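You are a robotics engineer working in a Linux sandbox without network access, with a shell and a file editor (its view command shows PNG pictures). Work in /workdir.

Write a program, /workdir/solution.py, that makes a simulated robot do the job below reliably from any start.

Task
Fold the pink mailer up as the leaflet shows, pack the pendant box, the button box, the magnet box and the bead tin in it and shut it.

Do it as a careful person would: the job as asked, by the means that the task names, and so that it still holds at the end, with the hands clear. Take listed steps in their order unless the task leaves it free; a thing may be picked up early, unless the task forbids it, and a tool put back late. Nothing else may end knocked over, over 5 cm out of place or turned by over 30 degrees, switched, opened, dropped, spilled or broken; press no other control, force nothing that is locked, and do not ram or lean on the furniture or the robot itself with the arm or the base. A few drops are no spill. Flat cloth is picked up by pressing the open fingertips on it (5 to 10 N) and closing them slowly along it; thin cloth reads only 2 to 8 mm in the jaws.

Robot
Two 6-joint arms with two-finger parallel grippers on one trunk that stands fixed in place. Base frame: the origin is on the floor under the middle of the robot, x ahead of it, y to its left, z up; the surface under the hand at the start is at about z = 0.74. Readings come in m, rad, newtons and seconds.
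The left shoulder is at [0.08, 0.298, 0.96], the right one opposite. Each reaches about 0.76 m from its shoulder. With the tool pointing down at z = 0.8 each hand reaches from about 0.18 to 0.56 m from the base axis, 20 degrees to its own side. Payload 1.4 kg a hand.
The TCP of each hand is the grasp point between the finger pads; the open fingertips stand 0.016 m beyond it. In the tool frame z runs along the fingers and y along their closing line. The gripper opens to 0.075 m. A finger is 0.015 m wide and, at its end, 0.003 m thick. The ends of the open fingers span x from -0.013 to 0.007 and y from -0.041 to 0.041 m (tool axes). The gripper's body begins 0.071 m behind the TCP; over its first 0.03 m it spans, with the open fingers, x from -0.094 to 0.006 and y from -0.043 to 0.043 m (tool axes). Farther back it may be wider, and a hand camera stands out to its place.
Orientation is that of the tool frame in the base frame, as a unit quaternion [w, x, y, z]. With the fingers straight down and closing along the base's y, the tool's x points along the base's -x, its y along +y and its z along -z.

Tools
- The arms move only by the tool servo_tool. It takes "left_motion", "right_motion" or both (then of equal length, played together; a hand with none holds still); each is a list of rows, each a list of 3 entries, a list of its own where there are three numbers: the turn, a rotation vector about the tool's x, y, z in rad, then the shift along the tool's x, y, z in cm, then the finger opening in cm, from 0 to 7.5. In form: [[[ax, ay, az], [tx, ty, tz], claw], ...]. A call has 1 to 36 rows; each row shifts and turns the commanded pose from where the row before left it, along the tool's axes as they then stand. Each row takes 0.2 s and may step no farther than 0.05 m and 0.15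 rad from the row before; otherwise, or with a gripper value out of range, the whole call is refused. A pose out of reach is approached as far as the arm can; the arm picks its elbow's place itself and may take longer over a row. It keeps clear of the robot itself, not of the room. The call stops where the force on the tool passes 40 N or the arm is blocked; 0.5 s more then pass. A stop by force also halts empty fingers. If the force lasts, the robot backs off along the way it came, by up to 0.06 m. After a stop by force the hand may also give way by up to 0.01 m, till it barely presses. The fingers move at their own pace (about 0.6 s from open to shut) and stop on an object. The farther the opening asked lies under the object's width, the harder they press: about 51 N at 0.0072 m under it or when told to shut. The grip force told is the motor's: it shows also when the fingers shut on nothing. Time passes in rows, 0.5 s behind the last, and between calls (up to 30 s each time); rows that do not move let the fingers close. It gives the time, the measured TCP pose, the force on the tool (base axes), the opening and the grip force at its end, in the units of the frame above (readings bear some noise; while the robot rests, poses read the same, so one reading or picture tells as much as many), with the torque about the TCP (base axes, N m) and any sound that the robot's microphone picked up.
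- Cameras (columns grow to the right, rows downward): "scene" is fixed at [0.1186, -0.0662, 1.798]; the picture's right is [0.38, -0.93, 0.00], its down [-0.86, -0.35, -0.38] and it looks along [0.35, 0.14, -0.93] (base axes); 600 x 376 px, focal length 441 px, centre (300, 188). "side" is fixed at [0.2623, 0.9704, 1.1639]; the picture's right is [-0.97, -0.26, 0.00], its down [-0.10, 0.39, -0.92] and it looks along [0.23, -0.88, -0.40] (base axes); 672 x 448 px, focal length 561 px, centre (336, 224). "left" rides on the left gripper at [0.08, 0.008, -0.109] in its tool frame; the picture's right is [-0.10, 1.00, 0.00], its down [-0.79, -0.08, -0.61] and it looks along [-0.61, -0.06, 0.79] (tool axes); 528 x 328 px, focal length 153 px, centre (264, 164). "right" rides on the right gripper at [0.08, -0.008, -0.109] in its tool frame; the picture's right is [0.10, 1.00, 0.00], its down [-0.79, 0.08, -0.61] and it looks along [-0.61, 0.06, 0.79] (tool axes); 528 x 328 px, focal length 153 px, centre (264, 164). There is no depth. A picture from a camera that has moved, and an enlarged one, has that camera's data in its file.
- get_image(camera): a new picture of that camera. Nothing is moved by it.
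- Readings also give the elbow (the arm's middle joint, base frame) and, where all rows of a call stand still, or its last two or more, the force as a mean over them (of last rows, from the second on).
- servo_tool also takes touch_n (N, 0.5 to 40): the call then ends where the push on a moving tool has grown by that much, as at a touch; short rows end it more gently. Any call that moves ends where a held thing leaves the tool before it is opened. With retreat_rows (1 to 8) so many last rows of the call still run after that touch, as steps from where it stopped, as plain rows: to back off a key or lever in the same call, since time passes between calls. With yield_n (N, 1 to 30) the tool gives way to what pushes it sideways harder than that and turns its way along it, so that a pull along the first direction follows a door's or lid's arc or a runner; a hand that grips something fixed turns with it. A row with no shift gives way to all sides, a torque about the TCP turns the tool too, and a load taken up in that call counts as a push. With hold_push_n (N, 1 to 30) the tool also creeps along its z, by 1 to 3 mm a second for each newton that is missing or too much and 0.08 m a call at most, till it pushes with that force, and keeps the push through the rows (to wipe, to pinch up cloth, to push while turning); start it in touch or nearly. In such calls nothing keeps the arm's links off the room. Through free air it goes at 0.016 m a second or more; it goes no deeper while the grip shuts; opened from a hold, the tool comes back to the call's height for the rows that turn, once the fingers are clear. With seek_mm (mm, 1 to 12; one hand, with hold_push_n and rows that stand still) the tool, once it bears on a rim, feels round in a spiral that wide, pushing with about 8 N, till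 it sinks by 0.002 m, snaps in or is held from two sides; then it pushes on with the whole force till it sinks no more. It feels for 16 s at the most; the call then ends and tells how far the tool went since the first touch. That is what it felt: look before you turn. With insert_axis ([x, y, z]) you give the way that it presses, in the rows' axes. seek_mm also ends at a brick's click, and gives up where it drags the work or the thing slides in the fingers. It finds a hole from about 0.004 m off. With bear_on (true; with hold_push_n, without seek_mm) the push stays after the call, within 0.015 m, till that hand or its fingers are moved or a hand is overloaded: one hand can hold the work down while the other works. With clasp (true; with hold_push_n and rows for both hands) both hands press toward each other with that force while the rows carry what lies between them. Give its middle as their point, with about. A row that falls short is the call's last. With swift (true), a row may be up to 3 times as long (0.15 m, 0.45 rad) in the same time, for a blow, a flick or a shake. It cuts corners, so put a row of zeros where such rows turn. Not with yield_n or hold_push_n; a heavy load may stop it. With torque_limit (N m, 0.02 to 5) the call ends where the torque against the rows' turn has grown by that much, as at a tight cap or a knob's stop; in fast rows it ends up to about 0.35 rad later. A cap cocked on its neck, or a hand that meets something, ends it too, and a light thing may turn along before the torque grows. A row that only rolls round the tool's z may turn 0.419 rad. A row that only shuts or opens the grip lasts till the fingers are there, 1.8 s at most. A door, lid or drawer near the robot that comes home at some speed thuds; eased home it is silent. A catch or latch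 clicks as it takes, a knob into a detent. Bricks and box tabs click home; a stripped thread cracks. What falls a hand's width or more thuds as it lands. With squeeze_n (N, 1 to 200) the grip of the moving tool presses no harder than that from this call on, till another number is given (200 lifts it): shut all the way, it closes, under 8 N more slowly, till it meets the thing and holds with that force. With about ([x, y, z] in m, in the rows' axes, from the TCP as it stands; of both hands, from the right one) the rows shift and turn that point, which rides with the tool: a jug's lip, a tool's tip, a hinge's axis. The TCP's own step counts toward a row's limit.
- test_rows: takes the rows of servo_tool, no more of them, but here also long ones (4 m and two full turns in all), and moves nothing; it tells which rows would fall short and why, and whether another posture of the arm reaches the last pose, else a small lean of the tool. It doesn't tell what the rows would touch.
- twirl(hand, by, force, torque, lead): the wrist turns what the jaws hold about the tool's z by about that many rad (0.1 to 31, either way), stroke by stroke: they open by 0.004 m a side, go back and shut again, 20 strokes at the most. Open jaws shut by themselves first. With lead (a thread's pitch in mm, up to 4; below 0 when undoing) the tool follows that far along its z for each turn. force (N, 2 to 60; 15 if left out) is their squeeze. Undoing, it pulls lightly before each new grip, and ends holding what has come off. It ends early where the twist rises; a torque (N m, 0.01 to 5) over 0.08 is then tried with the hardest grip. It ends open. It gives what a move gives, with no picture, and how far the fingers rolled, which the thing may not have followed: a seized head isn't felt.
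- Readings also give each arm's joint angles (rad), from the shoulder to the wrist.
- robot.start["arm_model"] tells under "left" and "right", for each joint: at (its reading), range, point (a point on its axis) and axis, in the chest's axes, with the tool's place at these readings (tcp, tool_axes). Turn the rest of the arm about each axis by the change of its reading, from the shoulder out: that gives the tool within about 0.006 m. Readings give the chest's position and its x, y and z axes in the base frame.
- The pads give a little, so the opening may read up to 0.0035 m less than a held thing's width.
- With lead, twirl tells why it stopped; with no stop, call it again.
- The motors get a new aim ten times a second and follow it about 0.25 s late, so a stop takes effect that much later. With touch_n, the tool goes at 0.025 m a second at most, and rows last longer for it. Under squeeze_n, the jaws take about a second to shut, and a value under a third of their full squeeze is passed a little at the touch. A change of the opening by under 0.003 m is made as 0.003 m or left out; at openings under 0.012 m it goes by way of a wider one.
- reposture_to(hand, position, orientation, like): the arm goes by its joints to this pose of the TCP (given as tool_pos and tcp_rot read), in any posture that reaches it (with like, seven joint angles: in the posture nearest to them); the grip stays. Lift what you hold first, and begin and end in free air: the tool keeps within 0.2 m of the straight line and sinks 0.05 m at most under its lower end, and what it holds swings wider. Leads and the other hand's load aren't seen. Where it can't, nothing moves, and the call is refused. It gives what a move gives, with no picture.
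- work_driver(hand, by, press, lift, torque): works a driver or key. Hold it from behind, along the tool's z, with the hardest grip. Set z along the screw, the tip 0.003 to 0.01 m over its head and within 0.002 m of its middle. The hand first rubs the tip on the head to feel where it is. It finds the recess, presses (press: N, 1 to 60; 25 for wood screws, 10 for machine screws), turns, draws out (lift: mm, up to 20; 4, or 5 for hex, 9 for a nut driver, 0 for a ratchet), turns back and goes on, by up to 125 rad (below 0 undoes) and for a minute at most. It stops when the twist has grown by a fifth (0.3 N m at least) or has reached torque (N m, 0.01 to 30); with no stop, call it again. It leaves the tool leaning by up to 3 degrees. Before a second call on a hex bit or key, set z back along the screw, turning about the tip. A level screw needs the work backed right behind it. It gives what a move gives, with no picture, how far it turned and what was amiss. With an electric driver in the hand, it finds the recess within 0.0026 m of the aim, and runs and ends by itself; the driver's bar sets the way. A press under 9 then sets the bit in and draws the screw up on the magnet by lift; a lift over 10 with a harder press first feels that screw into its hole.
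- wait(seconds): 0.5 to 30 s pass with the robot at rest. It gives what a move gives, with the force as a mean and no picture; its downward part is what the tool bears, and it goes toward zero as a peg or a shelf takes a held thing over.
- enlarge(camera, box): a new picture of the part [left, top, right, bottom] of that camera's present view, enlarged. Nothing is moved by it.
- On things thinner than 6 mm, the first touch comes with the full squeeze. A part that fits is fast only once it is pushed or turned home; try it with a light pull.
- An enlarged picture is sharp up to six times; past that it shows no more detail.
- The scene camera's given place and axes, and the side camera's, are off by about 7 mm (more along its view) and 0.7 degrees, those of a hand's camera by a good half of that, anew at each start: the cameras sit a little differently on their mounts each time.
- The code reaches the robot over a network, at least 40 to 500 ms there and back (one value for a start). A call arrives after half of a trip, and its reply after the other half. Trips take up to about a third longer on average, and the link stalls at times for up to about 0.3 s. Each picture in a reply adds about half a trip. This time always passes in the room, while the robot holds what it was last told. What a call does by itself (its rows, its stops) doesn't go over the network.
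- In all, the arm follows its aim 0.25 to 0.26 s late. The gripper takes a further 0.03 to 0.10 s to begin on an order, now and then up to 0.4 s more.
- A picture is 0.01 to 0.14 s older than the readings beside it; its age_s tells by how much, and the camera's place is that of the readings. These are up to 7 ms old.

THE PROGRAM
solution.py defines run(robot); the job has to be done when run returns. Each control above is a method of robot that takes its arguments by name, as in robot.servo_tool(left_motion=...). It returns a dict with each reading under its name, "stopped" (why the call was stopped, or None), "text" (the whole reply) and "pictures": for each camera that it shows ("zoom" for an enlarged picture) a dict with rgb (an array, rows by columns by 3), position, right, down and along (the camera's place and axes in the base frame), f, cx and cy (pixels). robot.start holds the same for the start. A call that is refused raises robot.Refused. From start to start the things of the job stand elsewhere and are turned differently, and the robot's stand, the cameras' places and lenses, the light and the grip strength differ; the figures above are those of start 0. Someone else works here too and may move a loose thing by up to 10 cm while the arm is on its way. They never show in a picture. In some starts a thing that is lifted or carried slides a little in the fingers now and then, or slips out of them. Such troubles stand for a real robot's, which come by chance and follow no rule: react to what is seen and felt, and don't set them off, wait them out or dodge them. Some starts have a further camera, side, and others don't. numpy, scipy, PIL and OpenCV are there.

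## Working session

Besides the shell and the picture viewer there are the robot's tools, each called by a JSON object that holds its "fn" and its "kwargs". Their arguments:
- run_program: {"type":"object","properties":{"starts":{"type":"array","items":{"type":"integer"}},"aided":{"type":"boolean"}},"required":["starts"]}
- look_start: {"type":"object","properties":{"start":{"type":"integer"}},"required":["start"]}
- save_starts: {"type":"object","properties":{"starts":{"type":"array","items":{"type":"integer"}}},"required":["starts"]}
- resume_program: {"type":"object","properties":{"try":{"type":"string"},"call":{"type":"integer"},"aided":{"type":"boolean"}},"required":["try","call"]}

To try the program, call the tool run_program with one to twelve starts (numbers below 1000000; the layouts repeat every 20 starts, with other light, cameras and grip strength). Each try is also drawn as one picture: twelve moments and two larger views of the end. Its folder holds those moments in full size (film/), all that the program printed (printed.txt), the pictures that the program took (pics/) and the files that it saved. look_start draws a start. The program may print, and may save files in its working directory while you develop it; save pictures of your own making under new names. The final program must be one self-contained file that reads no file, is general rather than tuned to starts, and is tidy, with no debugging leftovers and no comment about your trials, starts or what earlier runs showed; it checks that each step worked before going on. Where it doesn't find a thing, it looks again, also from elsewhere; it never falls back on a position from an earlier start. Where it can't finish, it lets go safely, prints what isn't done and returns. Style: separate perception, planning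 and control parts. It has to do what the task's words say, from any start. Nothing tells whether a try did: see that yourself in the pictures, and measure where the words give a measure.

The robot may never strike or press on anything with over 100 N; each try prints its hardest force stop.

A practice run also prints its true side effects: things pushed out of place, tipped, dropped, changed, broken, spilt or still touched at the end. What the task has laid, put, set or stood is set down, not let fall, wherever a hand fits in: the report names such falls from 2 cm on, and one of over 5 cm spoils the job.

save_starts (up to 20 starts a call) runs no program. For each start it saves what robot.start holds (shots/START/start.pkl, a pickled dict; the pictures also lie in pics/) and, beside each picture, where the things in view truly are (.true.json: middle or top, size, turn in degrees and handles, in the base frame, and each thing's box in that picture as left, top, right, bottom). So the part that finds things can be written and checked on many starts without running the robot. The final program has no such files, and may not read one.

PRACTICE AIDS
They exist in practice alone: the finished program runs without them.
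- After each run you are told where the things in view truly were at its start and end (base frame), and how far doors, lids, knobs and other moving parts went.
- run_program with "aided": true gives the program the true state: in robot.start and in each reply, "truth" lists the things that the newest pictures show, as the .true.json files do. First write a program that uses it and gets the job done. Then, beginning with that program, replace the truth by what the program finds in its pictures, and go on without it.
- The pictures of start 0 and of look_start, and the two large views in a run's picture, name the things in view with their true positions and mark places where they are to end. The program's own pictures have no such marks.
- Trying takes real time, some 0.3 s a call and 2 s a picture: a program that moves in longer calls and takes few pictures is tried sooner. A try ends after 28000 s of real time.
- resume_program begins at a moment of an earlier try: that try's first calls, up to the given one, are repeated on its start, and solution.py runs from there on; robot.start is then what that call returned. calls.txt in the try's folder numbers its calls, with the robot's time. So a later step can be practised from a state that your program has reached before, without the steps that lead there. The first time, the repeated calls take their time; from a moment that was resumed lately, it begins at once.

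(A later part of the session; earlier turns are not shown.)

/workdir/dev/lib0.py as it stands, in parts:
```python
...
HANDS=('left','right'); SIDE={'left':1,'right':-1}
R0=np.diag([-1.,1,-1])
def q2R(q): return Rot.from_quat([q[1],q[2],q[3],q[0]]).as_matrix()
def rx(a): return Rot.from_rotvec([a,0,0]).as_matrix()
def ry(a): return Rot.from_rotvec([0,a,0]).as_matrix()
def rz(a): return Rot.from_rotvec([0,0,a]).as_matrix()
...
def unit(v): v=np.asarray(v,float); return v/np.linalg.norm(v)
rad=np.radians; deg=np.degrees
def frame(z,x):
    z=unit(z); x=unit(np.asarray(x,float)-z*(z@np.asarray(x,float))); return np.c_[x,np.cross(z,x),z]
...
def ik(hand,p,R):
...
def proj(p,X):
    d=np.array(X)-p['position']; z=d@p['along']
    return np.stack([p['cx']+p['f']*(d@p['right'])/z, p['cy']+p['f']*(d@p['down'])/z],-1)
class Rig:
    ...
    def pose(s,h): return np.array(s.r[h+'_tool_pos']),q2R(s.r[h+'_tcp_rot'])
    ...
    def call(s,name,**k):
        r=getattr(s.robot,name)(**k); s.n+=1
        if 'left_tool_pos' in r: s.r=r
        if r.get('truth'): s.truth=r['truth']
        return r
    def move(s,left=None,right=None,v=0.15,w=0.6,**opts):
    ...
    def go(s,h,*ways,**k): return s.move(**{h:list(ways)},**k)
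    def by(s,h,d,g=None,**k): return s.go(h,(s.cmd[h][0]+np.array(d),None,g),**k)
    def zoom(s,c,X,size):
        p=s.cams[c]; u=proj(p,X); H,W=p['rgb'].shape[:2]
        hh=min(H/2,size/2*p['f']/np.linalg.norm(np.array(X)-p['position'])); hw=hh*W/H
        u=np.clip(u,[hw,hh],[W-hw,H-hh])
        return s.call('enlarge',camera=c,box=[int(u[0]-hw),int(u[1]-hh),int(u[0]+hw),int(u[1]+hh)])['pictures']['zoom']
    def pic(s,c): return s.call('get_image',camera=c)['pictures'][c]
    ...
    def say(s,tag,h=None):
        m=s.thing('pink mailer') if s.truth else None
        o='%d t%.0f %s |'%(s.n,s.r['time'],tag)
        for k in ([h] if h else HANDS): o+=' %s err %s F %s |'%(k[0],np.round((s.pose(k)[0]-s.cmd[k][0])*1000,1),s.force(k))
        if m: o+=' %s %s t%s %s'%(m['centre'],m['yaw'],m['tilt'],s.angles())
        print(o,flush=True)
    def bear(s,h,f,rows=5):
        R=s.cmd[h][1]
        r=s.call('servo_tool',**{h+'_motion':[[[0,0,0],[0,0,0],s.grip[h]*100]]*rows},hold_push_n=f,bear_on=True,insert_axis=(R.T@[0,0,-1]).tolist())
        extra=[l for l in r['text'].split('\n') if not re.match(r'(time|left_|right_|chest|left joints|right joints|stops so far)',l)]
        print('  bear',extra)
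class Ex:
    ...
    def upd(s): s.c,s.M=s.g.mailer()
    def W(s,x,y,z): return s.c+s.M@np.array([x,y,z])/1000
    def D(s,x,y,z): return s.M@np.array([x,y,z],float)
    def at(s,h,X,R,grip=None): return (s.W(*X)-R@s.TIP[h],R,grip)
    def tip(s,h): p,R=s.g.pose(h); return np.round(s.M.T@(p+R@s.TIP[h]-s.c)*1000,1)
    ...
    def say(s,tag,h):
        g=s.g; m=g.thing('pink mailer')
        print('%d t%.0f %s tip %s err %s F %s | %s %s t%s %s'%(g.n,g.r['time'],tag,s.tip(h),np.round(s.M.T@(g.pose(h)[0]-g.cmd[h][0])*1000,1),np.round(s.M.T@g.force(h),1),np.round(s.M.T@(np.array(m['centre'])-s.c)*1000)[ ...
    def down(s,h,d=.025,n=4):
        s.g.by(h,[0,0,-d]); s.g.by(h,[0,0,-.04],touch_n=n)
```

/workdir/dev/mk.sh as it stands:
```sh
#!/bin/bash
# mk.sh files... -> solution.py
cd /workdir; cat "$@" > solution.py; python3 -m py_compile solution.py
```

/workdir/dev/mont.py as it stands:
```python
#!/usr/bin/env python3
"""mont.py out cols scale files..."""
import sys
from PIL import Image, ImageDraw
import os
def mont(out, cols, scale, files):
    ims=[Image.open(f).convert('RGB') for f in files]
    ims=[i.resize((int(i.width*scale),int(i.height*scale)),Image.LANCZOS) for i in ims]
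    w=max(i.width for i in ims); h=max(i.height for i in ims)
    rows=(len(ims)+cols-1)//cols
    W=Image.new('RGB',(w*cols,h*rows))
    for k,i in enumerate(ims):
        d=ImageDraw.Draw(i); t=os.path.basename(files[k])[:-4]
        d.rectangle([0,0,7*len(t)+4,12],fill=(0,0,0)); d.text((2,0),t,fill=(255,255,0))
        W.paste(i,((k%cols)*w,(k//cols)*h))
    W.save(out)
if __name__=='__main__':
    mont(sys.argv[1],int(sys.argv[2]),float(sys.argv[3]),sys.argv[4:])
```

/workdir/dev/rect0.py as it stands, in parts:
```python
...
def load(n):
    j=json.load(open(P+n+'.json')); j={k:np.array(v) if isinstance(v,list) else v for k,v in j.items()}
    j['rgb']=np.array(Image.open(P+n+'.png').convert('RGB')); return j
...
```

View /workdir/runs/013_start16/pics/000_scene.png

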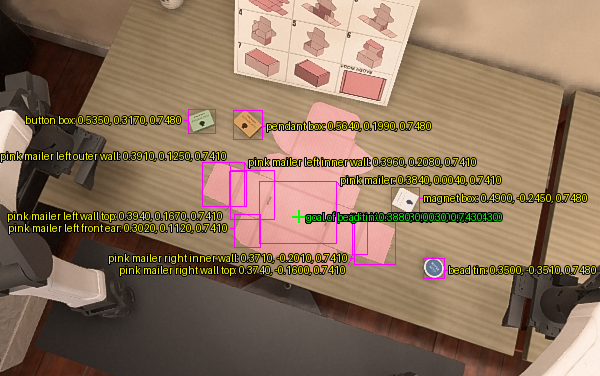

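View /workdir/runs/012_start16/film.png

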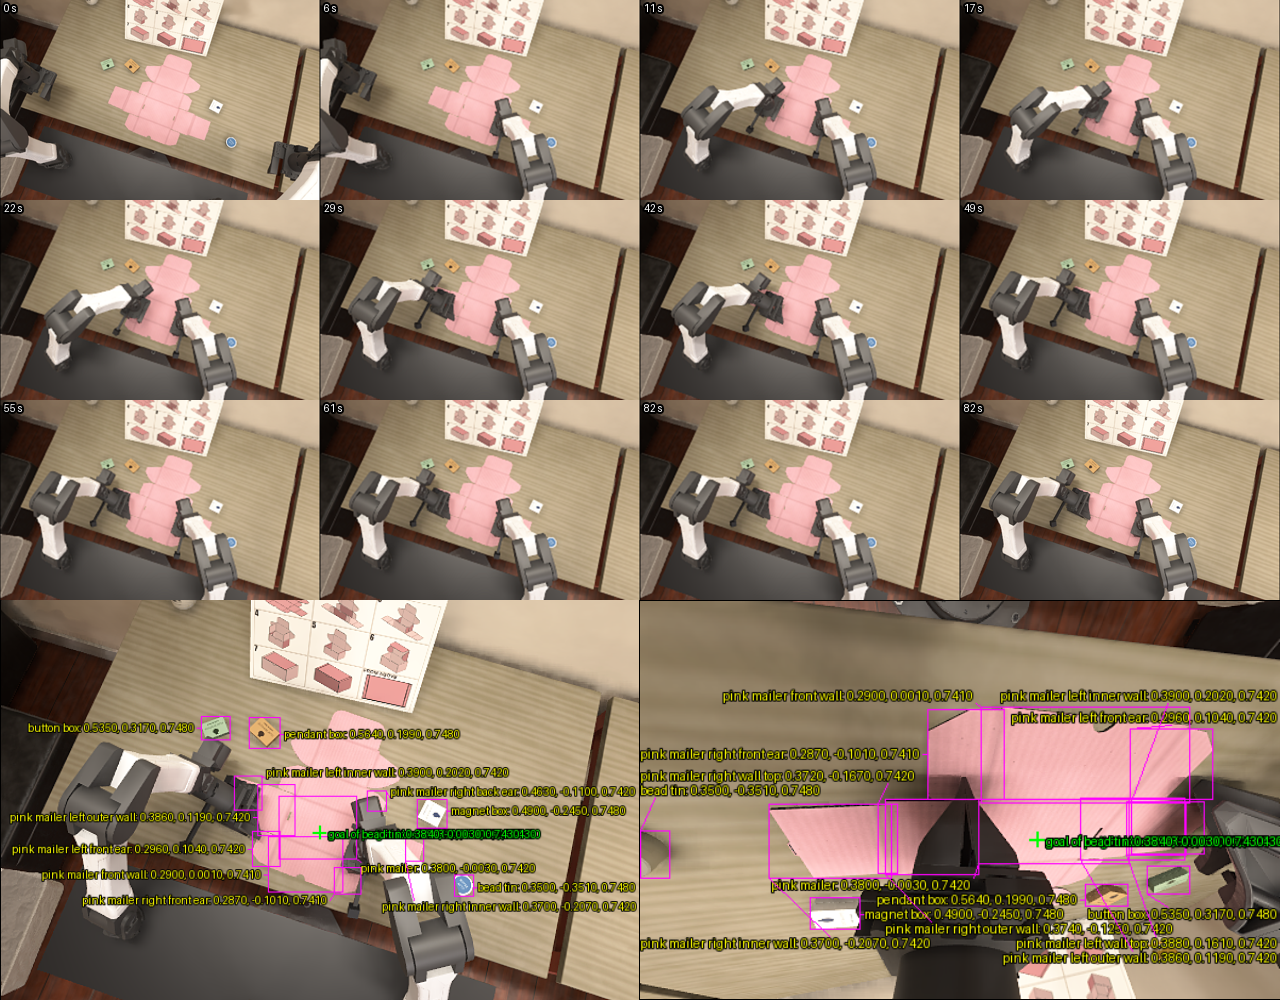

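```bash
cd /workdir; cat > dev/e2.py <<'EOF'
def run(robot):
    st=int(re.search(r'start(\d+)',os.getcwd()).group(1)); var=st//20
    t0=time.time(); print('wall clock',t0)
    e=Ex(robot); g=e.g
    push=[16,24][var%2]
    Rr=e.R((0,-0.2,-1),(1,0,0))
    g.move(right=[e.at('right',(-10,38,40),Rr,0.0)],v=.2)
    e.down('right'); g.bear('right',20); e.say('bear','right')
    Rl=e.R((0,np.tan(rad(7)),-1),(-1,0,0))
    s=-np.sign(Rl[:,1]@e.D(0,1,0)); e.TIP['left']=np.array([0.002,s*0.025,0.016])
    e.upd(); X=-25
    g.move(left=[e.at('left',(X,-140,40),Rl,0.05)],v=.2)
    e.down('left'); e.say('touch','left')
    z0=e.tip('left')[2]
    def P(a,r): return (X,-51.5-r*np.cos(rad(a)),z0+77*np.sin(rad(a))-(77-r)*np.sin(rad(a))*.25)
    g.by('left',e.D(0,(11+push)/1000,0),v=.03); e.say('edge','left')
    for a in (10,20,30,40,50):
        R=e.R((0,np.tan(rad(7+a*.4)),-1),(-1,0,0))
        g.go('left',e.at('left',P(a,77-push*(1-a/120)),R),v=.05); e.say('lift %d'%a,'left')
    g.zoom('side',e.W(0,-85,20),.25)
    g.by('left',e.D(0,-.06,0.0),v=.1); e.say('off','left')
    g.zoom('side',e.W(0,-85,20),.25)
    print('wall clock',time.time())
EOF
dev/mk.sh dev/lib0.py dev/e2.py
```

```text
(no output)
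```

{"fn": "run_program", "kwargs": {"starts": [16,36], "aided": true}}

```text
start 16: the program ran to its end; ended at 25 s after 16 calls; force stops 0; side effects: order box is still touched; picture: runs/014_start16/film.png
truly, at the start (base frame, m): pink mailer middle [0.384, 0.004, 0.741], turned -94.0 degrees; pendant box middle [0.564, 0.199, 0.748], turned 64.0 degrees; pink mailer inside top [0.388, 0.003, 0.743], turned -94.0 degrees; button box middle [0.535, 0.317, 0.748], turned 130.0 degrees; magnet box middle [0.49, -0.245, 0.748], turned 169.0 degrees; bead tin middle [0.35, -0.351, 0.748], turned 58.0 degrees; pink mailer left inner wall middle [0.396, 0.208, 0.741], turned to 0.0 degrees (shut 90.0, open 0.0); pink mailer left wall top middle [0.394, 0.167, 0.741], turned to 0.0 degrees (shut 90.0, open 0.0); pink mailer right inner wall middle [0.371, -0.201, 0.741], turned to 0.0 degrees (shut 90.0, open 0.0); pink mailer left front ear middle [0.302, 0.112, 0.741], turned to -0.0 degrees (shut 90.0, open 0.0); pink mailer left outer wall middle [0.391, 0.125, 0.741], turned to -0.0 degrees (shut 90.0, open 0.0); pink mailer right wall top middle [0.374, -0.16, 0.741], turned to 0.0 degrees (shut 90.0, open 0.0)
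truly, at the end (base frame, m): pink mailer middle [0.384, 0.004, 0.741], turned -94.0 degrees; pendant box middle [0.564, 0.199, 0.748], turned 64.0 degrees; pink mailer inside top [0.388, 0.003, 0.743], turned -94.0 degrees; button box middle [0.535, 0.317, 0.748], turned 130.0 degrees; magnet box middle [0.49, -0.245, 0.748], turned 169.0 degrees; bead tin middle [0.35, -0.351, 0.748], turned 58.0 degrees; pink mailer back wall middle [0.474, -0.002, 0.741], turned to 0.0 degrees (shut 90.0, open 0.0); pink mailer left front ear middle [0.302, 0.112, 0.742], turned to -0.0 degrees (shut 90.0, open 0.0); pink mailer front wall middle [0.294, 0.009, 0.742], turned to 1.0 degrees (shut 90.0, open 0.0); pink mailer right back ear middle [0.466, -0.105, 0.741], turned to 0.0 degrees (shut 90.0, open 0.0); pink mailer left back ear middle [0.478, 0.101, 0.742], turned to 0.0 degrees (shut 90.0, open 0.0); pink mailer right outer wall middle [0.376, -0.118, 0.741], turned to 0.0 degrees (shut 90.0, open 0.0); pink mailer left outer wall middle [0.391, 0.125, 0.741], turned to 0.0 degrees (shut 90.0, open 0.0); pink mailer lid middle [0.562, -0.007, 0.742], turned to -0.0 degrees (shut 90.0, open 0.0); pink mailer right front ear middle [0.289, -0.094, 0.742], turned to 0.0 degrees (shut 90.0, open 0.0); pink mailer right wall top middle [0.374, -0.16, 0.742], turned to -0.0 degrees (shut 90.0, open 0.0)
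truly, parts that move: pink mailer left inner wall turns from 90 (shut) to 0 (open) degrees: 0 at the start, 0 to 0 on the way, -0 at the end; pink mailer left wall top turns from 90 (shut) to 0 (open) degrees: 0 at the start, 0 to 0 on the way, -0 at the end; pink mailer right inner wall turns from 90 (shut) to 0 (open) degrees: 0 at the start, 0 to 0 on the way, 0 at the end; pink mailer left front ear turns from 90 (shut) to 0 (open) degrees: -0 at the start, -0.1 to -0 on the way, -0 at the end; pink mailer left outer wall turns from 90 (shut) to 0 (open) degrees: -0 at the start, -0 to -0 on the way, 0 at the end; pink mailer right wall top turns from 90 (shut) to 0 (open) degrees: 0 at the start, 0 to 0 on the way, -0 at the end; pink mailer back wall turns from 90 (shut) to 0 (open) degrees: -0 at the start, -0 to -0 on the way, 0 at the end; pink mailer right back ear turns from 90 (shut) to 0 (open) degrees: 0 at the start, 0 to 0 on the way, 0 at the end
wall clock 1798137391.1015365
  !! IK margin right -0.15 [0.7236 1.4347 0.2402 1.6061 0.1402 0.7871]
  [1] ['right hand out of reach, approached as far as the arm can: row 14 (row 14: joint 4 at its end (1 is at the shoulder); short by 0.021 m and 0.052 rad)']
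  [3] ['stopped in row 1 (right hand): touch']
  bear []
4 t8 bear tip [ 8.4 33.7  2.6] err [  0.6   0.3 -18. ] F [-3.   2.3 13. ] | [0. 0.] -94.0 t0 
  [5] ['left hand out of reach, approached as far as the arm can: row 12 (row 12: the arm would meet the other arm; short by 0.007 m and 0.017 rad)']
  [7] ['stopped in row 2 (left hand): touch']
7 t15 touch tip [ -83.9 -145.1    0.1] err [-0.3  0.9  0. ] F [ 0.4 -0.3  1.3] | [0. 0.] -94.0 t0 
8 t17 edge tip [ -85.1 -130.5    1.8] err [ -1.7 -10.7   0.5] F [ 0.1 -5.1  0.2] | [0. 0.] -94.0 t0 FW=1.3
  [9] ['left hand out of reach, approached as far as the arm can: row 5 (row 5: the arm would meet the other arm; short by 0.006 m and 0.017 rad)']
9 t18 lift 10 tip [ -47.7 -114.6    9.1] err [0. 0. 0.] F [-1.   0.   0.2] | [0. 0.] -94.0 t0 FW=1.0
  [10] ['left hand out of reach, approached as far as the arm can: row 1 (row 1: the arm would meet the other arm; short by 0.008 m and 0.035 rad)']
10 t20 lift 20 tip [ -47.6 -114.5    9.1] err [0. 0. 0.] F [ 0.2  0.1 -1. ] | [0. 0.] -94.0 t0 FW=1.0
  [11] ['left hand out of reach, approached as far as the arm can: row 1 (row 1: the arm would meet the other arm; short by 0.008 m and 0.035 rad)']
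11 t21 lift 30 tip [ -47.7 -114.5    9.1] err [0. 0. 0.] F [0.2 0.3 0.3] | [0. 0.] -94.0 t0 FW=1.0
  [12] ['left hand out of reach, approached as far as the arm can: row 1 (row 1: the arm would meet the other arm; short by 0.009 m and 0.035 rad)']
12 t22 lift 40 tip [ -47.7 -114.5    9.1] err [0. 0. 0.] F [-0.6 -0.  -0.4] | [0. 0.] -94.0 t0 FW=1.0
  [13] ['left hand out of reach, approached as far as the arm can: row 1 (row 1: the arm would meet the other arm; short by 0.007 m and 0.035 rad)']
13 t23 lift 50 tip [ -47.2 -114.6    9.4] err [0. 0. 0.] F [-1.1 -0.7  0.2] | [0. 0.] -94.0 t0 FW=1.0
15 t25 off tip [ -48.8 -174.7   11. ] err [-1.5 -0.1  1.6] F [ 1.1  1.4 -1.6] | [0. 0.] -94.0 t0 FW=1.0
wall clock 1798137419.6972253

start 36: the program ran to its end; ended at 18 s after 16 calls; force stops 0; side effects: none; picture: runs/014_start36/film.png
truly, at the start (base frame, m): pink mailer middle [0.384, 0.004, 0.741], turned -94.0 degrees; pendant box middle [0.564, 0.199, 0.748], turned 64.0 degrees; pink mailer inside top [0.388, 0.003, 0.743], turned -94.0 degrees; button box middle [0.535, 0.317, 0.748], turned 130.0 degrees; magnet box middle [0.49, -0.245, 0.748], turned 169.0 degrees; bead tin middle [0.35, -0.351, 0.748], turned 58.0 degrees; pink mailer left front ear middle [0.302, 0.112, 0.741], turned to -0.0 degrees (shut 90.0, open 0.0); pink mailer right front ear middle [0.289, -0.094, 0.741], turned to -0.0 degrees (shut 90.0, open 0.0); pink mailer right outer wall middle [0.376, -0.118, 0.741], turned to -0.0 degrees (shut 90.0, open 0.0); pink mailer right wall top middle [0.374, -0.16, 0.741], turned to 0.0 degrees (shut 90.0, open 0.0); pink mailer left outer wall middle [0.391, 0.125, 0.741], turned to -0.0 degrees (shut 90.0,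 open 0.0); pink mailer front wall middle [0.294, 0.009, 0.741], turned to -0.0 degrees (shut 90.0, open 0.0); pink mailer right inner wall middle [0.371, -0.201, 0.741], turned to 0.0 degrees (shut 90.0, open 0.0); pink mailer left wall top middle [0.394, 0.167, 0.741], turned to 0.0 degrees (shut 90.0, open 0.0); pink mailer left inner wall middle [0.396, 0.208, 0.741], turned to 0.0 degrees (shut 90.0, open 0.0); pink mailer right back ear middle [0.466, -0.104, 0.741], turned to 0.0 degrees (shut 90.0, open 0.0)
truly, at the end (base frame, m): pink mailer middle [0.384, 0.004, 0.741], turned -94.0 degrees; pendant box middle [0.564, 0.199, 0.748], turned 64.0 degrees; pink mailer inside top [0.388, 0.003, 0.743], turned -94.0 degrees; button box middle [0.535, 0.317, 0.748], turned 130.0 degrees; magnet box middle [0.49, -0.245, 0.748], turned 169.0 degrees; bead tin middle [0.35, -0.351, 0.748], turned 58.0 degrees; pink mailer right outer wall middle [0.376, -0.118, 0.741], turned to -0.0 degrees (shut 90.0, open 0.0); pink mailer right front ear middle [0.289, -0.094, 0.741], turned to -0.0 degrees (shut 90.0, open 0.0); pink mailer front wall middle [0.294, 0.009, 0.741], turned to -0.0 degrees (shut 90.0, open 0.0); pink mailer right wall top middle [0.374, -0.16, 0.741], turned to 0.0 degrees (shut 90.0, open 0.0); pink mailer right back ear middle [0.466, -0.104, 0.741], turned to 0.0 degrees (shut 90.0, open 0.0); pink mailer back wall middle [0.474, -0.002, 0.741], turned to -0.0 degrees (shut 90.0, open 0.0); pink mailer left front ear middle [0.302, 0.112, 0.741], turned to -0.0 degrees (shut 90.0, open 0.0); pink mailer right inner wall middle [0.371, -0.201, 0.741], turned to 0.0 degrees (shut 90.0, open 0.0); pink mailer left outer wall middle [0.391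, 0.125, 0.741], turned to -0.0 degrees (shut 90.0, open 0.0); pink mailer left wall top middle [0.394, 0.167, 0.741], turned to 0.0 degrees (shut 90.0, open 0.0)
truly, parts that move: pink mailer left front ear turns from 90 (shut) to 0 (open) degrees: -0 at the start, -0 to -0 on the way, -0 at the end; pink mailer right front ear turns from 90 (shut) to 0 (open) degrees: -0 at the start, -0 to -0 on the way, -0 at the end; pink mailer right outer wall turns from 90 (shut) to 0 (open) degrees: -0 at the start, -0 to -0 on the way, -0 at the end; pink mailer right wall top turns from 90 (shut) to 0 (open) degrees: 0 at the start, 0 to 0 on the way, 0 at the end; pink mailer left outer wall turns from 90 (shut) to 0 (open) degrees: -0 at the start, -0 to -0 on the way, -0 at the end; pink mailer front wall turns from 90 (shut) to 0 (open) degrees: -0 at the start, -0 to -0 on the way, -0 at the end; pink mailer right inner wall turns from 90 (shut) to 0 (open) degrees: 0 at the start, 0 to 0 on the way, 0 at the end; pink mailer left wall top turns from 90 (shut) to 0 (open) degrees: 0 at the start, 0 to 0 on the way, 0 at the end
wall clock 1798137391.1494474
  !! IK margin right -0.15 [0.7236 1.4347 0.2402 1.6061 0.1402 0.7871]
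  [1] ['right hand out of reach, approached as far as the arm can: row 7 (row 7: the arm would meet the other arm; short by 0.012 m and 0.087 rad)']
  bear []
4 t7 bear tip [ 62.1 -15.3  26.1] err [ -0.4  -0.4 -29.4] F [ 0.2 -0.4  0.4] | [0. 0.] -94.0 t0 
  [5] ['left hand out of reach, approached as far as the arm can: row 2 (row 2: the arm would meet the other arm; short by 0.012 m and 0.122 rad)']
7 t11 touch tip [-55.9 -74.7 124. ] err [-0.2 -0.9  1.8] F [0.9 0.3 1.1] | [0. 0.] -94.0 t0 
8 t13 edge tip [-55.4 -39.  121.8] err [ 0.3 -0.3 -0.3] F [-1.6 -3.3 -0.3] | [0. 0.] -94.0 t0 
  [9] ['left hand out of reach, approached as far as the arm can: row 2 (row 2: the arm would meet the other arm; short by 0.006 m and 0.122 rad)']
9 t14 lift 10 tip [-53.  -43.5 122.5] err [0. 0. 0.] F [-0.2 -0.2  0.6] | [0. 0.] -94.0 t0 
  [10] ['left hand out of reach, approached as far as the arm can: row 1 (row 1: the arm would meet the other arm; short by 0.006 m and 0.122 rad)']
10 t14 lift 20 tip [-53.1 -43.7 122.6] err [0. 0. 0.] F [-0.8 -0.8  0.4] | [0. 0.] -94.0 t0 
  [11] ['left hand out of reach, approached as far as the arm can: row 1 (row 1: the arm would meet the other arm; short by 0.006 m and 0.122 rad)']
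11 t15 lift 30 tip [-53.1 -43.7 122.6] err [0. 0. 0.] F [-0.8 -0.5 -0.4] | [0. 0.] -94.0 t0 
  [12] ['left hand out of reach, approached as far as the arm can: row 1 (row 1: the arm would meet the other arm; short by 0.007 m and 0.122 rad)']
12 t16 lift 40 tip [-53.1 -43.7 122.6] err [0. 0. 0.] F [-0.8 -0.9  0.4] | [0. 0.] -94.0 t0 
  [13] ['left hand out of reach, approached as far as the arm can: row 1 (row 1: the arm would meet the other arm; short by 0.007 m and 0.122 rad)']
13 t17 lift 50 tip [-53.1 -43.7 122.6] err [0. 0. 0.] F [-0.3 -1.3 -0.6] | [0. 0.] -94.0 t0 
  [15] ['left hand out of reach, approached as far as the arm can: row 1 (row 1: the arm would meet the other arm; short by 0.009 m and 0.0 rad)']
15 t18 off tip [-53.  -55.6 122.1] err [0. 0. 0.] F [ 1.2  1.7 -0.3] | [0. 0.] -94.0 t0 
wall clock 1798137407.343033
```

```bash
cd /workdir; ls runs/003_start0/pics runs/014_start16/pics; python3 dev/mont.py pics/m.png 2 1 runs/014_start16/pics/014_zoom.png runs/014_start16/film/06*.png runs/014_start36/film/06*.png runs/014_start36/pics/014_zoom.png
```

```text
runs/003_start0/pics:
000_left.json
000_left.png
000_right.json
000_right.png
000_scene.json
000_scene.png
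000_side.json
000_side.png
013_zoom.json
013_zoom.png
014_left.json
014_left.png
015_zoom.json
015_zoom.png
019_zoom.json
019_zoom.png
021_zoom.json
021_zoom.png
022_zoom.json
022_zoom.png
023_zoom.json
023_zoom.png
026_zoom.json
026_zoom.png

runs/014_start16/pics:
000_left.json
000_left.png
000_right.json
000_right.png
000_scene.json
000_scene.png
000_side.json
000_side.png
018_zoom.json
018_zoom.png
020_zoom.json
020_zoom.pngTraceback (most recent call last):
  File "/workdir/dev/mont.py", line 18, in <module>
    mont(sys.argv[1],int(sys.argv[2]),float(sys.argv[3]),sys.argv[4:])
    ~~~~^^^^^^^^^^^^^^^^^^^^^^^^^^^^^^^^^^^^^^^^^^^^^^^^^^^^^^^^^^^^^^
  File "/workdir/dev/mont.py", line 7, in mont
    ims=[Image.open(f).convert('RGB') for f in files]
         ~~~~~~~~~~^^^
    fp = builtins.open(filename, "rb")
FileNotFoundError: [Errno 2] No such file or directory: 'runs/014_start16/pics/014_zoom.png'
```

View /workdir/pics/m.png

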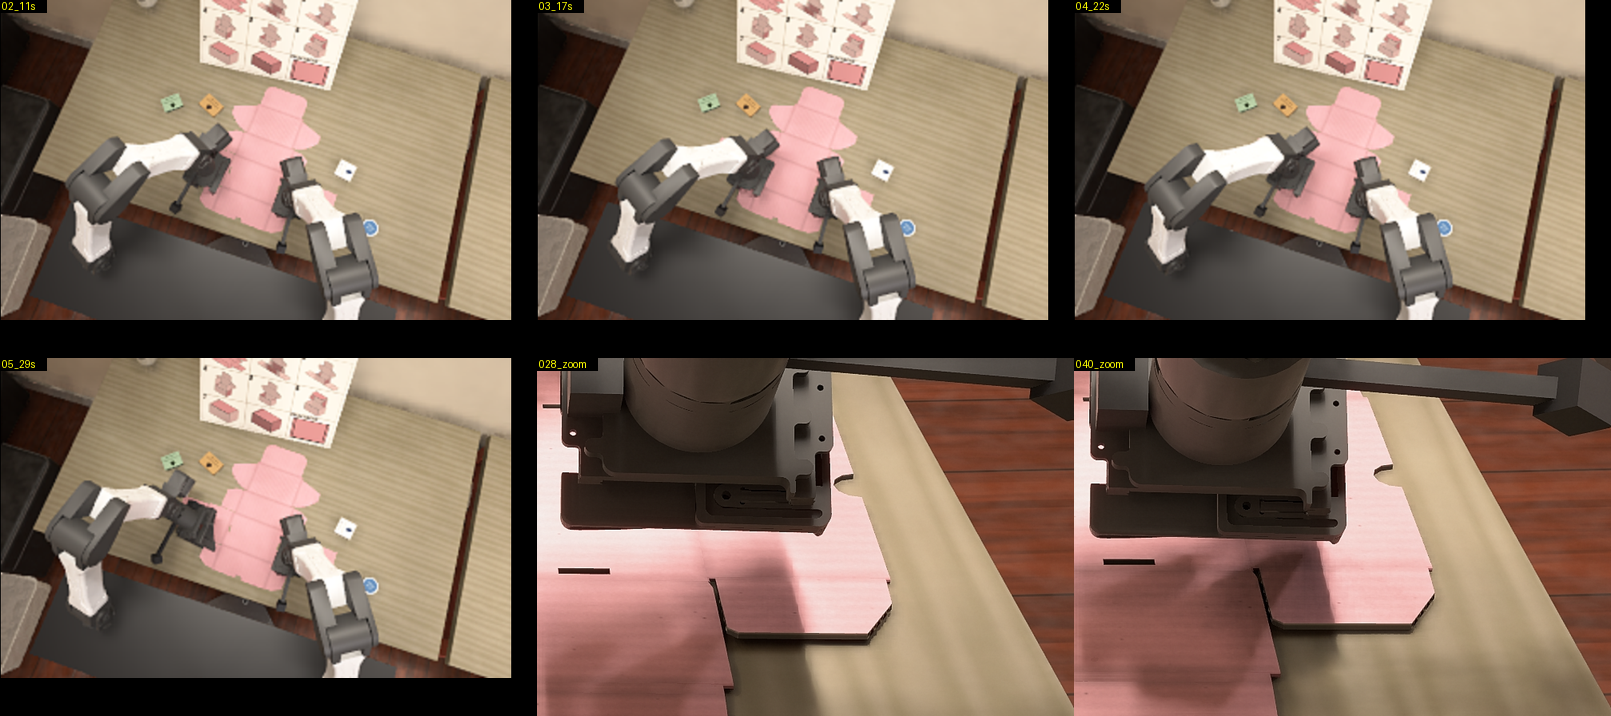

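```bash
cd /workdir; python3 dev/mont.py pics/m.png 3 0.9 runs/003_start0/pics/0{13,15,19,21,22,23}_zoom.png; cat runs/003_start0/solution.py | tail -30; python3 -c "
import pickle
s=pickle.load(open('shots/0/start.pkl','rb'))
print(s.keys()); print(s['arm_model'])"
```

```text
    zoom('side',P+[.02,0,.04],100)
    robot.get_image(camera='left')
    robot.enlarge(camera='left',box=[200,120,330,220])
    mv([0,0,0],4,rot=(0,0,0.5)); 
    mv([0,0,0],8,rot=(0,0,-2.07+0.25));
    zoom('side',P+[0,0,.04],100)
    mv([0,0,0],4,g=0)
    zoom('side',P+[0,0,.04],100)
    zoom('side',P+[0,0,0],40)
    robot.enlarge(camera='left',box=[200,120,330,220])
    mv([0,0,0],8,rot=(0,0,1.57-.25),g=0);
    zoom('side',P+[0,0,0],40)
    mv([0,0,-5],3,g=0)
    r=mv([0,0,-4],8,g=0,touch_n=4)
    print(r['text'])
    zoom('side',P+[0,0,-.07],40)
    for i in range(2): mv([0,0,0],3,g=0)
    for i in range(6): mv([0,0,-.2],2,g=0)
    for i in range(2): mv([0,0,0],3,g=0)
    zoom('side',P+[0,0,-.07],40)
    for i in range(8): mv([0,0,.2],2,g=0)
    r=mv([0,0,0],10,g=0,hold_push_n=10)
    print(r['text'])
    mv([0,0,0],3,g=0)
    r=mv([0,0,0],10,g=0,hold_push_n=10,bear_on=True)
    print(r['text'])
    r=robot.wait(seconds=2); show('wait',r)
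    mv([0,0,5],3,g=0)
    rows=[[[0,0,0],[-40,0,0],0]]
    print(robot.test_rows(left_motion=rows))
dict_keys(['stopped', 'text', 'time', 'left_tool_pos', 'left_tcp_rot', 'left_contact_force', 'left_moment', 'left_grip_width', 'left_grip_force', 'left_joint angles', 'left_elbow', 'right_tool_pos', 'right_tcp_rot', 'right_contact_force', 'right_moment', 'right_grip_width', 'right_grip_force', 'right_joint angles', 'right_elbow', 'chest position', 'chest axes', 'pictures', 'arm_model'])
{'left': {'at': [0.11554, 0.02112, 0.0, 1.91759, 1.20201, 1.57272, 0.11327], 'range': [[-2.58309, 3.01942], [-1.53589, 2.05949], [0.0, 0.0], [0.03491, 3.05433], [-1.53589, 1.53589], [0.03491, 3.10669], [-2.05949, 2.05949]], 'point': [[0.06, 0.3, -0.0409], [0.0799, 0.2977, 0.0], [0.0799, 0.2977, 0.0], [0.0854, 0.297, 0.2639], [0.3339, 0.2682, 0.2318], [0.3732, 0.2636, 0.1578], [0.334, 0.2683, 0.1225]], 'axis': [[0.0, 0.0, -1.0], [0.1153, 0.9933, 0.0], [0.0, 0.0, 0.0], [0.1153, 0.9933, 0.0], [0.1153, 0.9933, 0.0], [0.9933, -0.1153, 0.0007], [-0.001, -0.0019, 1.0]], 'slides': [False, False, False, False, False, False, False], 'tcp': [0.2902, 0.2686, -0.0086], 'tool_axes': [[-1.0, 0.0023, -0.001], [0.0023, 1.0, 0.0019], [0.001, 0.0019, -1.0]]}, 'right': {'at': [-0.28501, 0.11153, 0.0, 1.82876, 1.20183, 1.57708, -0.2817], 'range': [[-2.58309, 3.01942], [-1.53589, 2.05949], [0.0, 0.0], [0.03491, 3.05433], [-1.53589, 1.53589], [0.03491, 3.10669], [-2.05949, 2.05949]], 'point': [[0.06, -0.3, -0.0409], [0.0792, -0.3056, 0.0], [0.0792, -0.3056, 0.0], [0.1074, -0.3139, 0.2624], [0.3475, -0.3842, 0.2298], [0.3853, -0.3953, 0.1558], [0.3473, -0.3844, 0.1205]], 'axis': [[0.0, 0.0, 1.0], [0.2812, 0.9597, 0.0], [0.0, 0.0, 0.0], [0.2812, 0.9597, 0.0], [0.2812, 0.9597, 0.0], [-0.9597, 0.2812, 0.0006], [-0.0023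, -0.0059, -1.0]], 'slides': [False, False, False, False, False, False, False], 'tcp': [0.303, -0.385, -0.0104], 'tool_axes': [[-1.0, 0.0033, 0.0023], [0.0033, 1.0, -0.0059], [-0.0023, -0.0059, -1.0]]}}
```

View /workdir/pics/m.png

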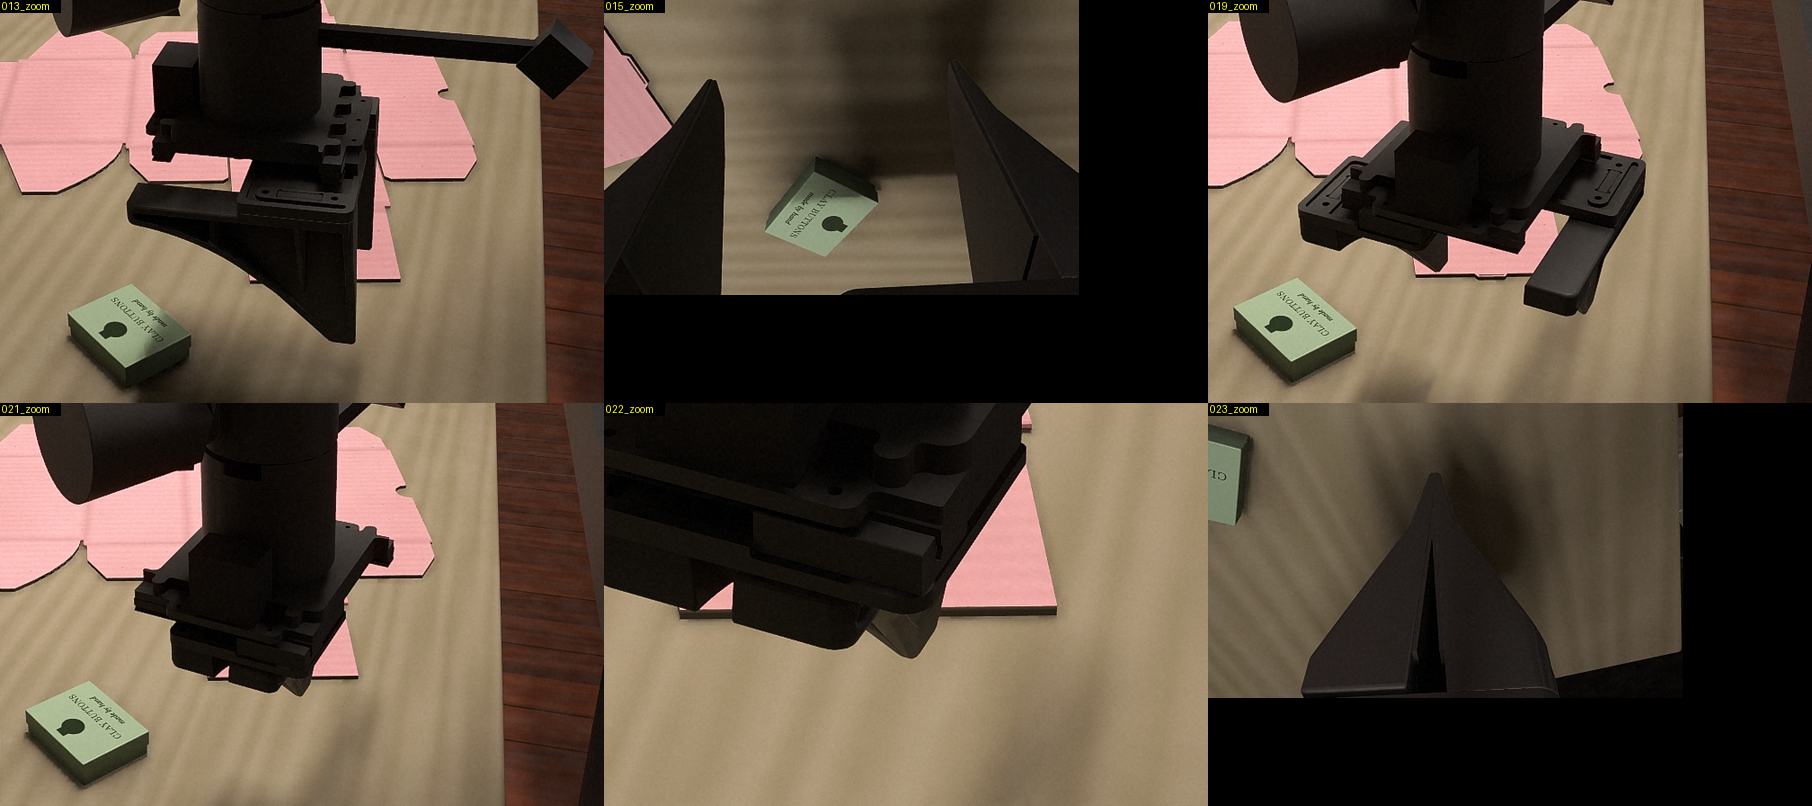

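```bash
cd /workdir; cat > dev/e3.py <<'EOF'
def run(robot):
    g=Rig(robot); out=[]
    def shot(size=.45):
        p,R=g.pose('left')
        z=g.zoom('side',p+R@[-.03,0,-.12],size); out.append((z,dict((k,v) for k,v in g.r.items() if k not in('pictures','truth'))))
    P=np.array([0.36,0.42,0.92])
    for z,x in (((0,0,-1),(-1,0,0)),((0,-0.45,-1),(-1,0,0)),((0,-.45,-1),(-.2,1,0)),((0,-.45,-1),(-.2,-1,0)),((1,0,-.2),(0,0,-1)),((0,1,-.5),(-1,0,0))):
        g.go('left',(P,frame(z,x),0.075),v=.2); g.call('wait',seconds=.5); shot(.33)
    g.go('left',(P,frame((0,0,-1),(-1,0,0)),0),v=.2)
    g.go('left',(np.array([.45,.1,.85]),None,0),v=.2)
    out.append((g.pic('side'),g.r)); out.append((g.pic('scene'),g.r))
    pickle.dump(out,open('out.pkl','wb'))
    r=robot.test_rows(left_motion=[[[0,0,0],[0,-3,0],0]]*20)
    print(r)
EOF
dev/mk.sh dev/lib0.py dev/e3.py
cat > dev/model.py <<'EOF'
import sys; sys.path.insert(0,'/workdir/dev')
from lib0 import *
from scipy.spatial import ConvexHull
import cv2
def T(R=np.eye(3),p=(0,0,0)):
    M=np.eye(4); M[:3,:3]=R; M[:3,3]=p; return M
def ap(M,P): return np.asarray(P)@M[:3,:3].T+M[:3,3]
def box(x0,x1,y0,y1,z0,z1): return np.array([[x,y,z] for x in(x0,x1) for y in(y0,y1) for z in(z0,z1)])/1000
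def cyl(a,b,r,n=12):
    a=np.array(a,float);b=np.array(b,float); d=unit(b-a); u=unit(np.cross(d,[.3,.5,.81])); v=np.cross(d,u)
    c=[r*(np.cos(t)*u+np.sin(t)*v) for t in np.arange(n)*2*np.pi/n]
    return np.array([p+k for p in(a,b) for k in c])/1000
def fk(hand,q):
    Y=T(rz(q[0]),(0.06,0.3*SIDE[hand],0.96)); U=Y@T(ry(q[1]),(0.02,0,0)); F=U@T(ry(q[2]),(0,0,.264))
    J4=F@T(ry(q[3]-np.pi),(-.06,0,.245)); J5=J4@T(rx(q[4]),(0,0,-.074)); Rt=rz(q[5])@R0
    return dict(upper=U,fore=F,j4=J4,j5=J5,tool=J5@T(Rt,Rt@[0.044,0,0.1663]))
def finger(s,w):
    """convex pieces of one finger (mm), inner face at y=s*w/2"""
    P=[[(7,0,16),(-3,0,16),(7,3,16),(-3,3,16),(7,0,-9),(-23,0,-9),(7,7,-9),(-23,5,-9)],
       [(7,0,-9),(-23,0,-9),(7,7,-9),(-23,5,-9),(7,0,-46),(-62,0,-46),(7,22,-46),(-62,14,-46)],
       [(7,0,-46),(-62,0,-46),(7,22,-46),(-62,14,-46),(7,0,-71),(7,30,-71),(-92,0,-58),(-92,18,-58),(-92,0,-71),(-92,18,-71)]]
    return [(np.array(p,float)*[1,s,1]+[0,s*w*500,0])/1000 for p in P]
def parts(hand,w):
    s=SIDE[hand]
    out=[('upper',cyl((0,0,0),(0,0,264),32)),('upper',cyl((0,-48,264),(0,48,264),33)),
     ('fore',cyl((0,0,0),(-60,0,55),33)),('fore',cyl((-60,0,45),(-60,0,245),26)),('fore',cyl((-60,-35,245),(-60,35,245),30)),
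     ('j4',box(-25,50,-33,33,-45,20)),('j4',cyl((38,0,-74),(96,0,-74),29)),('j5',cyl((0,0,28),(0,0,-36),30)),
     ('tool',cyl((-44,0,-135),(-44,0,-95),29)),('tool',box(-94,6,-45,45,-101,-71)),('tool',box(-94,-72,-15,15,-128,-100)),
     ('tool',cyl((-20,0,-128),(85,8*s,-125),6,6)),('tool',cyl((82,8*s,-112),(94,8*s,-128),17,6))]
    for k in(1,-1): out+=[('tool',p) for p in finger(k,w)]
    return out
def arm(hand,q,w):
    f=fk(hand,q); return [ap(f[l],p) for l,p in parts(hand,w)]
def draw(img,pic,polys,col=(0,255,0)):
    for p in polys:
        if ((p-pic['position'])@pic['along']).min()<.01: continue
        u=cv2.convexHull((proj(pic,p)*16).astype(np.int32)); cv2.polylines(img,[u],True,col,1,cv2.LINE_AA,4)
    return img
EOF
```

```text
(no output)
```

{"fn": "run_program", "kwargs": {"starts": [0], "aided": true}}

```text
start 0: the program ran to its end; ended at 31 s after 23 calls; force stops 0; side effects: none; picture: runs/015_start0/film.png
truly, at the start (base frame, m): pink mailer middle [0.404, 0.18, 0.741], turned -75.0 degrees; pendant box middle [0.603, 0.42, 0.748], turned 7.0 degrees; pink mailer inside top [0.408, 0.181, 0.743], turned -75.0 degrees; button box middle [0.437, 0.498, 0.748], turned -37.0 degrees; magnet box middle [0.436, -0.228, 0.748], turned -112.0 degrees; bead tin middle [0.577, -0.066, 0.748], turned 3.0 degrees; pink mailer left front ear middle [0.291, 0.256, 0.741], turned to -0.0 degrees (shut 90.0, open 0.0); pink mailer left outer wall middle [0.371, 0.298, 0.741], turned to -0.0 degrees (shut 90.0, open 0.0); pink mailer left wall top middle [0.36, 0.338, 0.741], turned to 0.0 degrees (shut 90.0, open 0.0); pink mailer front wall middle [0.317, 0.156, 0.741], turned to -0.0 degrees (shut 90.0, open 0.0);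 pink mailer left inner wall middle [0.349, 0.377, 0.741], turned to 0.0 degrees (shut 90.0, open 0.0); pink mailer left back ear middle [0.462, 0.303, 0.741], turned to 0.0 degrees (shut 90.0, open 0.0); pink mailer back wall middle [0.491, 0.204, 0.741], turned to -0.0 degrees (shut 90.0, open 0.0); pink mailer right front ear middle [0.346, 0.057, 0.741], turned to -0.0 degrees (shut 90.0, open 0.0); pink mailer right outer wall middle [0.436, 0.062, 0.741], turned to -0.0 degrees (shut 90.0, open 0.0); pink mailer left lid wing middle [0.548, 0.324, 0.741], turned to 0.0 degrees (shut 90.0, open 0.0)
truly, at the end (base frame, m): pink mailer middle [0.404, 0.18, 0.741], turned -75.0 degrees; pendant box middle [0.603, 0.42, 0.748], turned 7.0 degrees; pink mailer inside top [0.408, 0.181, 0.743], turned -75.0 degrees; button box middle [0.437, 0.498, 0.748], turned -37.0 degrees; magnet box middle [0.436, -0.228, 0.748], turned -112.0 degrees; bead tin middle [0.577, -0.066, 0.748], turned 3.0 degrees; pink mailer right outer wall middle [0.436, 0.062, 0.741], turned to -0.0 degrees (shut 90.0, open 0.0); pink mailer right back ear middle [0.516, 0.104, 0.741], turned to 0.0 degrees (shut 90.0, open 0.0); pink mailer right wall top middle [0.447, 0.022, 0.741], turned to 0.0 degrees (shut 90.0, open 0.0); pink mailer back wall middle [0.491, 0.204, 0.741], turned to -0.0 degrees (shut 90.0, open 0.0); pink mailer right front ear middle [0.346, 0.057, 0.741], turned to -0.0 degrees (shut 90.0, open 0.0); pink mailer right inner wall middle [0.458, -0.017, 0.741], turned to 0.0 degrees (shut 90.0, open 0.0); pink mailer front wall middle [0.317, 0.156, 0.741], turned to -0.0 degrees (shut 90.0, open 0.0); pink mailer right lid wing middle [0.601, 0.13, 0.741], turned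 to 0.0 degrees (shut 90.0, open 0.0); pink mailer lid middle [0.576, 0.227, 0.741], turned to -0.0 degrees (shut 90.0, open 0.0); pink mailer left back ear middle [0.462, 0.303, 0.741], turned to 0.0 degrees (shut 90.0, open 0.0)
truly, parts that move: pink mailer left front ear turns from 90 (shut) to 0 (open) degrees: -0 at the start, -0 to -0 on the way, -0 at the end; pink mailer left outer wall turns from 90 (shut) to 0 (open) degrees: -0 at the start, -0 to -0 on the way, -0 at the end; pink mailer left wall top turns from 90 (shut) to 0 (open) degrees: 0 at the start, 0 to 0 on the way, 0 at the end; pink mailer front wall turns from 90 (shut) to 0 (open) degrees: -0 at the start, -0 to -0 on the way, -0 at the end; pink mailer left inner wall turns from 90 (shut) to 0 (open) degrees: 0 at the start, 0 to 0 on the way, 0 at the end; pink mailer left back ear turns from 90 (shut) to 0 (open) degrees: 0 at the start, 0 to 0 on the way, 0 at the end; pink mailer back wall turns from 90 (shut) to 0 (open) degrees: -0 at the start, -0 to -0 on the way, -0 at the end; pink mailer right front ear turns from 90 (shut) to 0 (open) degrees: -0 at the start, -0 to -0 on the way, -0 at the end
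name': 'button box', 'centre': [0.437, 0.498, 0.748], 'size': [0.058, 0.044, 0.016], 'yaw': -37.0, 'tilt': 0, 'foot_top_z': [0.74, 0.755]}, {'name': 'magnet box', 'centre': [0.436, -0.228, 0.748], 'size': [0.05, 0.05, 0.016], 'yaw': -112.0, 'tilt': 0, 'foot_top_z': [0.74, 0.755]}, {'name': 'bead tin', 'centre': [0.577, -0.066, 0.748], 'size': [0.048, 0.048, 0.016], 'yaw': 3.0, 'tilt': 0, 'foot_top_z': [0.74, 0.756]}, {'name': 'pink mailer right outer wall', 'centre': [0.436, 0.062, 0.741], 'moves': 'turns', 'axis': [-0.96, -0.27, 0.0], 'pivot': [0.426, 0.1, 0.741], 'now': -0.0, 'shut_open': [90.0, 0.0]}, {'name': 'pink mailer right back ear', 'centre': [0.516, 0.104, 0.741], 'handles': [[0.517, 0.087, 0.741]], 'moves': 'turns', 'axis': [-0.96, -0.27, 0.0], 'pivot': [0.513, 0.127, 0.741], 'now': 0.0, 'shut_open': [90.0, 0.0]}, {'name': 'pink mailer right wall top', 'centre': [0.447, 0.022, 0.741], 'moves': 'turns', 'axis': [-0.96, -0.27, 0.0], 'pivot': [0.446, 0.025, 0.741], 'now': 0.0, 'shut_open': [90.0, 0.0]}, {'name': 'pink mailer back wall', 'centre': [0.491, 0.204, 0.741], 'moves': 'turns', 'axis': [0.27, -0.96, 0.0], 'pivot': [0.453, 0.194, 0.741], 'now': -0.0, 'shut_open': [90.0, 0.0]}, {'name': 'pink mailer right front ear', 'centre': [0.346, 0.057, 0.741], 'handles': [[0.354, 0.042, 0.741]], 'moves': 'turns', 'axis': [-0.96, -0.27, 0.0], 'pivot': [0.338, 0.079, 0.741], 'now': -0.0, 'shut_open': [90.0, 0.0]}, {'name': 'pink mailer right inner wall', 'centre': [0.458, -0.017, 0.741], 'handles': [[0.466, -0.047, 0.741]], 'moves': 'turns', 'axis': [-0.96, -0.27, 0.0], 'pivot': [0.448, 0.019, 0.741], 'now': 0.0, 'shut_open': [90.0, 0.0]}, {'name': 'pink mailer front wall', 'centre': [0.317, 0.156, 0.741], 'moves': 'turns', 'axis': [-0.27, 0.96, 0.0], 'pivot': [0.354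, 0.166, 0.741], 'now': -0.0, 'shut_open': [90.0, 0.0]}, {'name': 'pink mailer right lid wing', 'centre': [0.601, 0.13, 0.741], 'handles': [[0.614, 0.101, 0.741]], 'moves': 'turns', 'axis': [-0.96, -0.27, 0.0], 'pivot': [0.593, 0.158, 0.741], 'now': 0.0, 'shut_open': [90.0, 0.0]}, {'name': 'pink mailer lid', 'centre': [0.576, 0.227, 0.741], 'moves': 'turns', 'axis': [0.27, -0.96, 0.0], 'pivot': [0.528, 0.214, 0.741], 'now': -0.0, 'shut_open': [90.0, 0.0]}, {'name': 'pink mailer left back ear', 'centre': [0.462, 0.303, 0.741], 'handles': [[0.454, 0.318, 0.741]], 'moves': 'turns', 'axis': [0.96, 0.27, 0.0], 'pivot': [0.47, 0.281, 0.741], 'now': 0.0, 'shut_open': [90.0, 0.0]}], 'pictures': {}}
```

```bash
cd /workdir; cut -c1-900 runs/015_start0/printed.txt | head; cat > dev/ov.py <<'EOF'
from model import *
import sys
o=pickle.load(open(sys.argv[1],'rb'))
for i,(pic,r) in enumerate(o):
    im=np.ascontiguousarray((255*(pic['rgb']/255.)**.55).astype(np.uint8)[...,::-1])
    for h in HANDS:
        q,_=ik(h,np.array(r[h+'_tool_pos']),q2R(r[h+'_tcp_rot']))
        draw(im,pic,arm(h,q,r[h+'_grip_width']))
    cv2.imwrite('/tmp/ov%d.png'%i,im)
EOF
cd dev; python3 ov.py ../runs/015_start0/out.pkl; cd ..; python3 dev/mont.py pics/m.png 3 .95 /tmp/ov?.png
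```

```text
{'stopped': None, 'text': 'left hand would fall short: row 4, 5, 6, 7, 8, 9, 10, 11, 12, 13, 14, 15, 16, 17, 18, 19, 20 (row 4: joint 4 at its end (1 is at the shoulder); short by 0.031 m and 0.0 rad; no clear posture reaches the last pose from here)', 'left hand would fall short': 'row 4, 5, 6, 7, 8, 9, 10, 11, 12, 13, 14, 15, 16, 17, 18, 19, 20 (row 4: joint 4 at its end (1 is at the shoulder); short by 0.031 m and 0.0 rad; no clear posture reaches the last pose from here)', 'truth': [{'name': 'pink mailer', 'centre': [0.404, 0.18, 0.741], 'size': [0.166, 0.103, 0.003], 'yaw': -75.0, 'tilt': 0, 'foot_top_z': [0.74, 0.743]}, {'name': 'pendant box', 'centre': [0.603, 0.42, 0.748], 'size': [0.064, 0.046, 0.016], 'yaw': 7.0, 'tilt': 0, 'foot_top_z': [0.74, 0.755]}, {'name': 'pink mailer inside', 'top': [0.408, 0.181, 0.743], 'size': [0.122, 0.076], 'yaw': -75.0}, {'name': 'button box', 'ce
```

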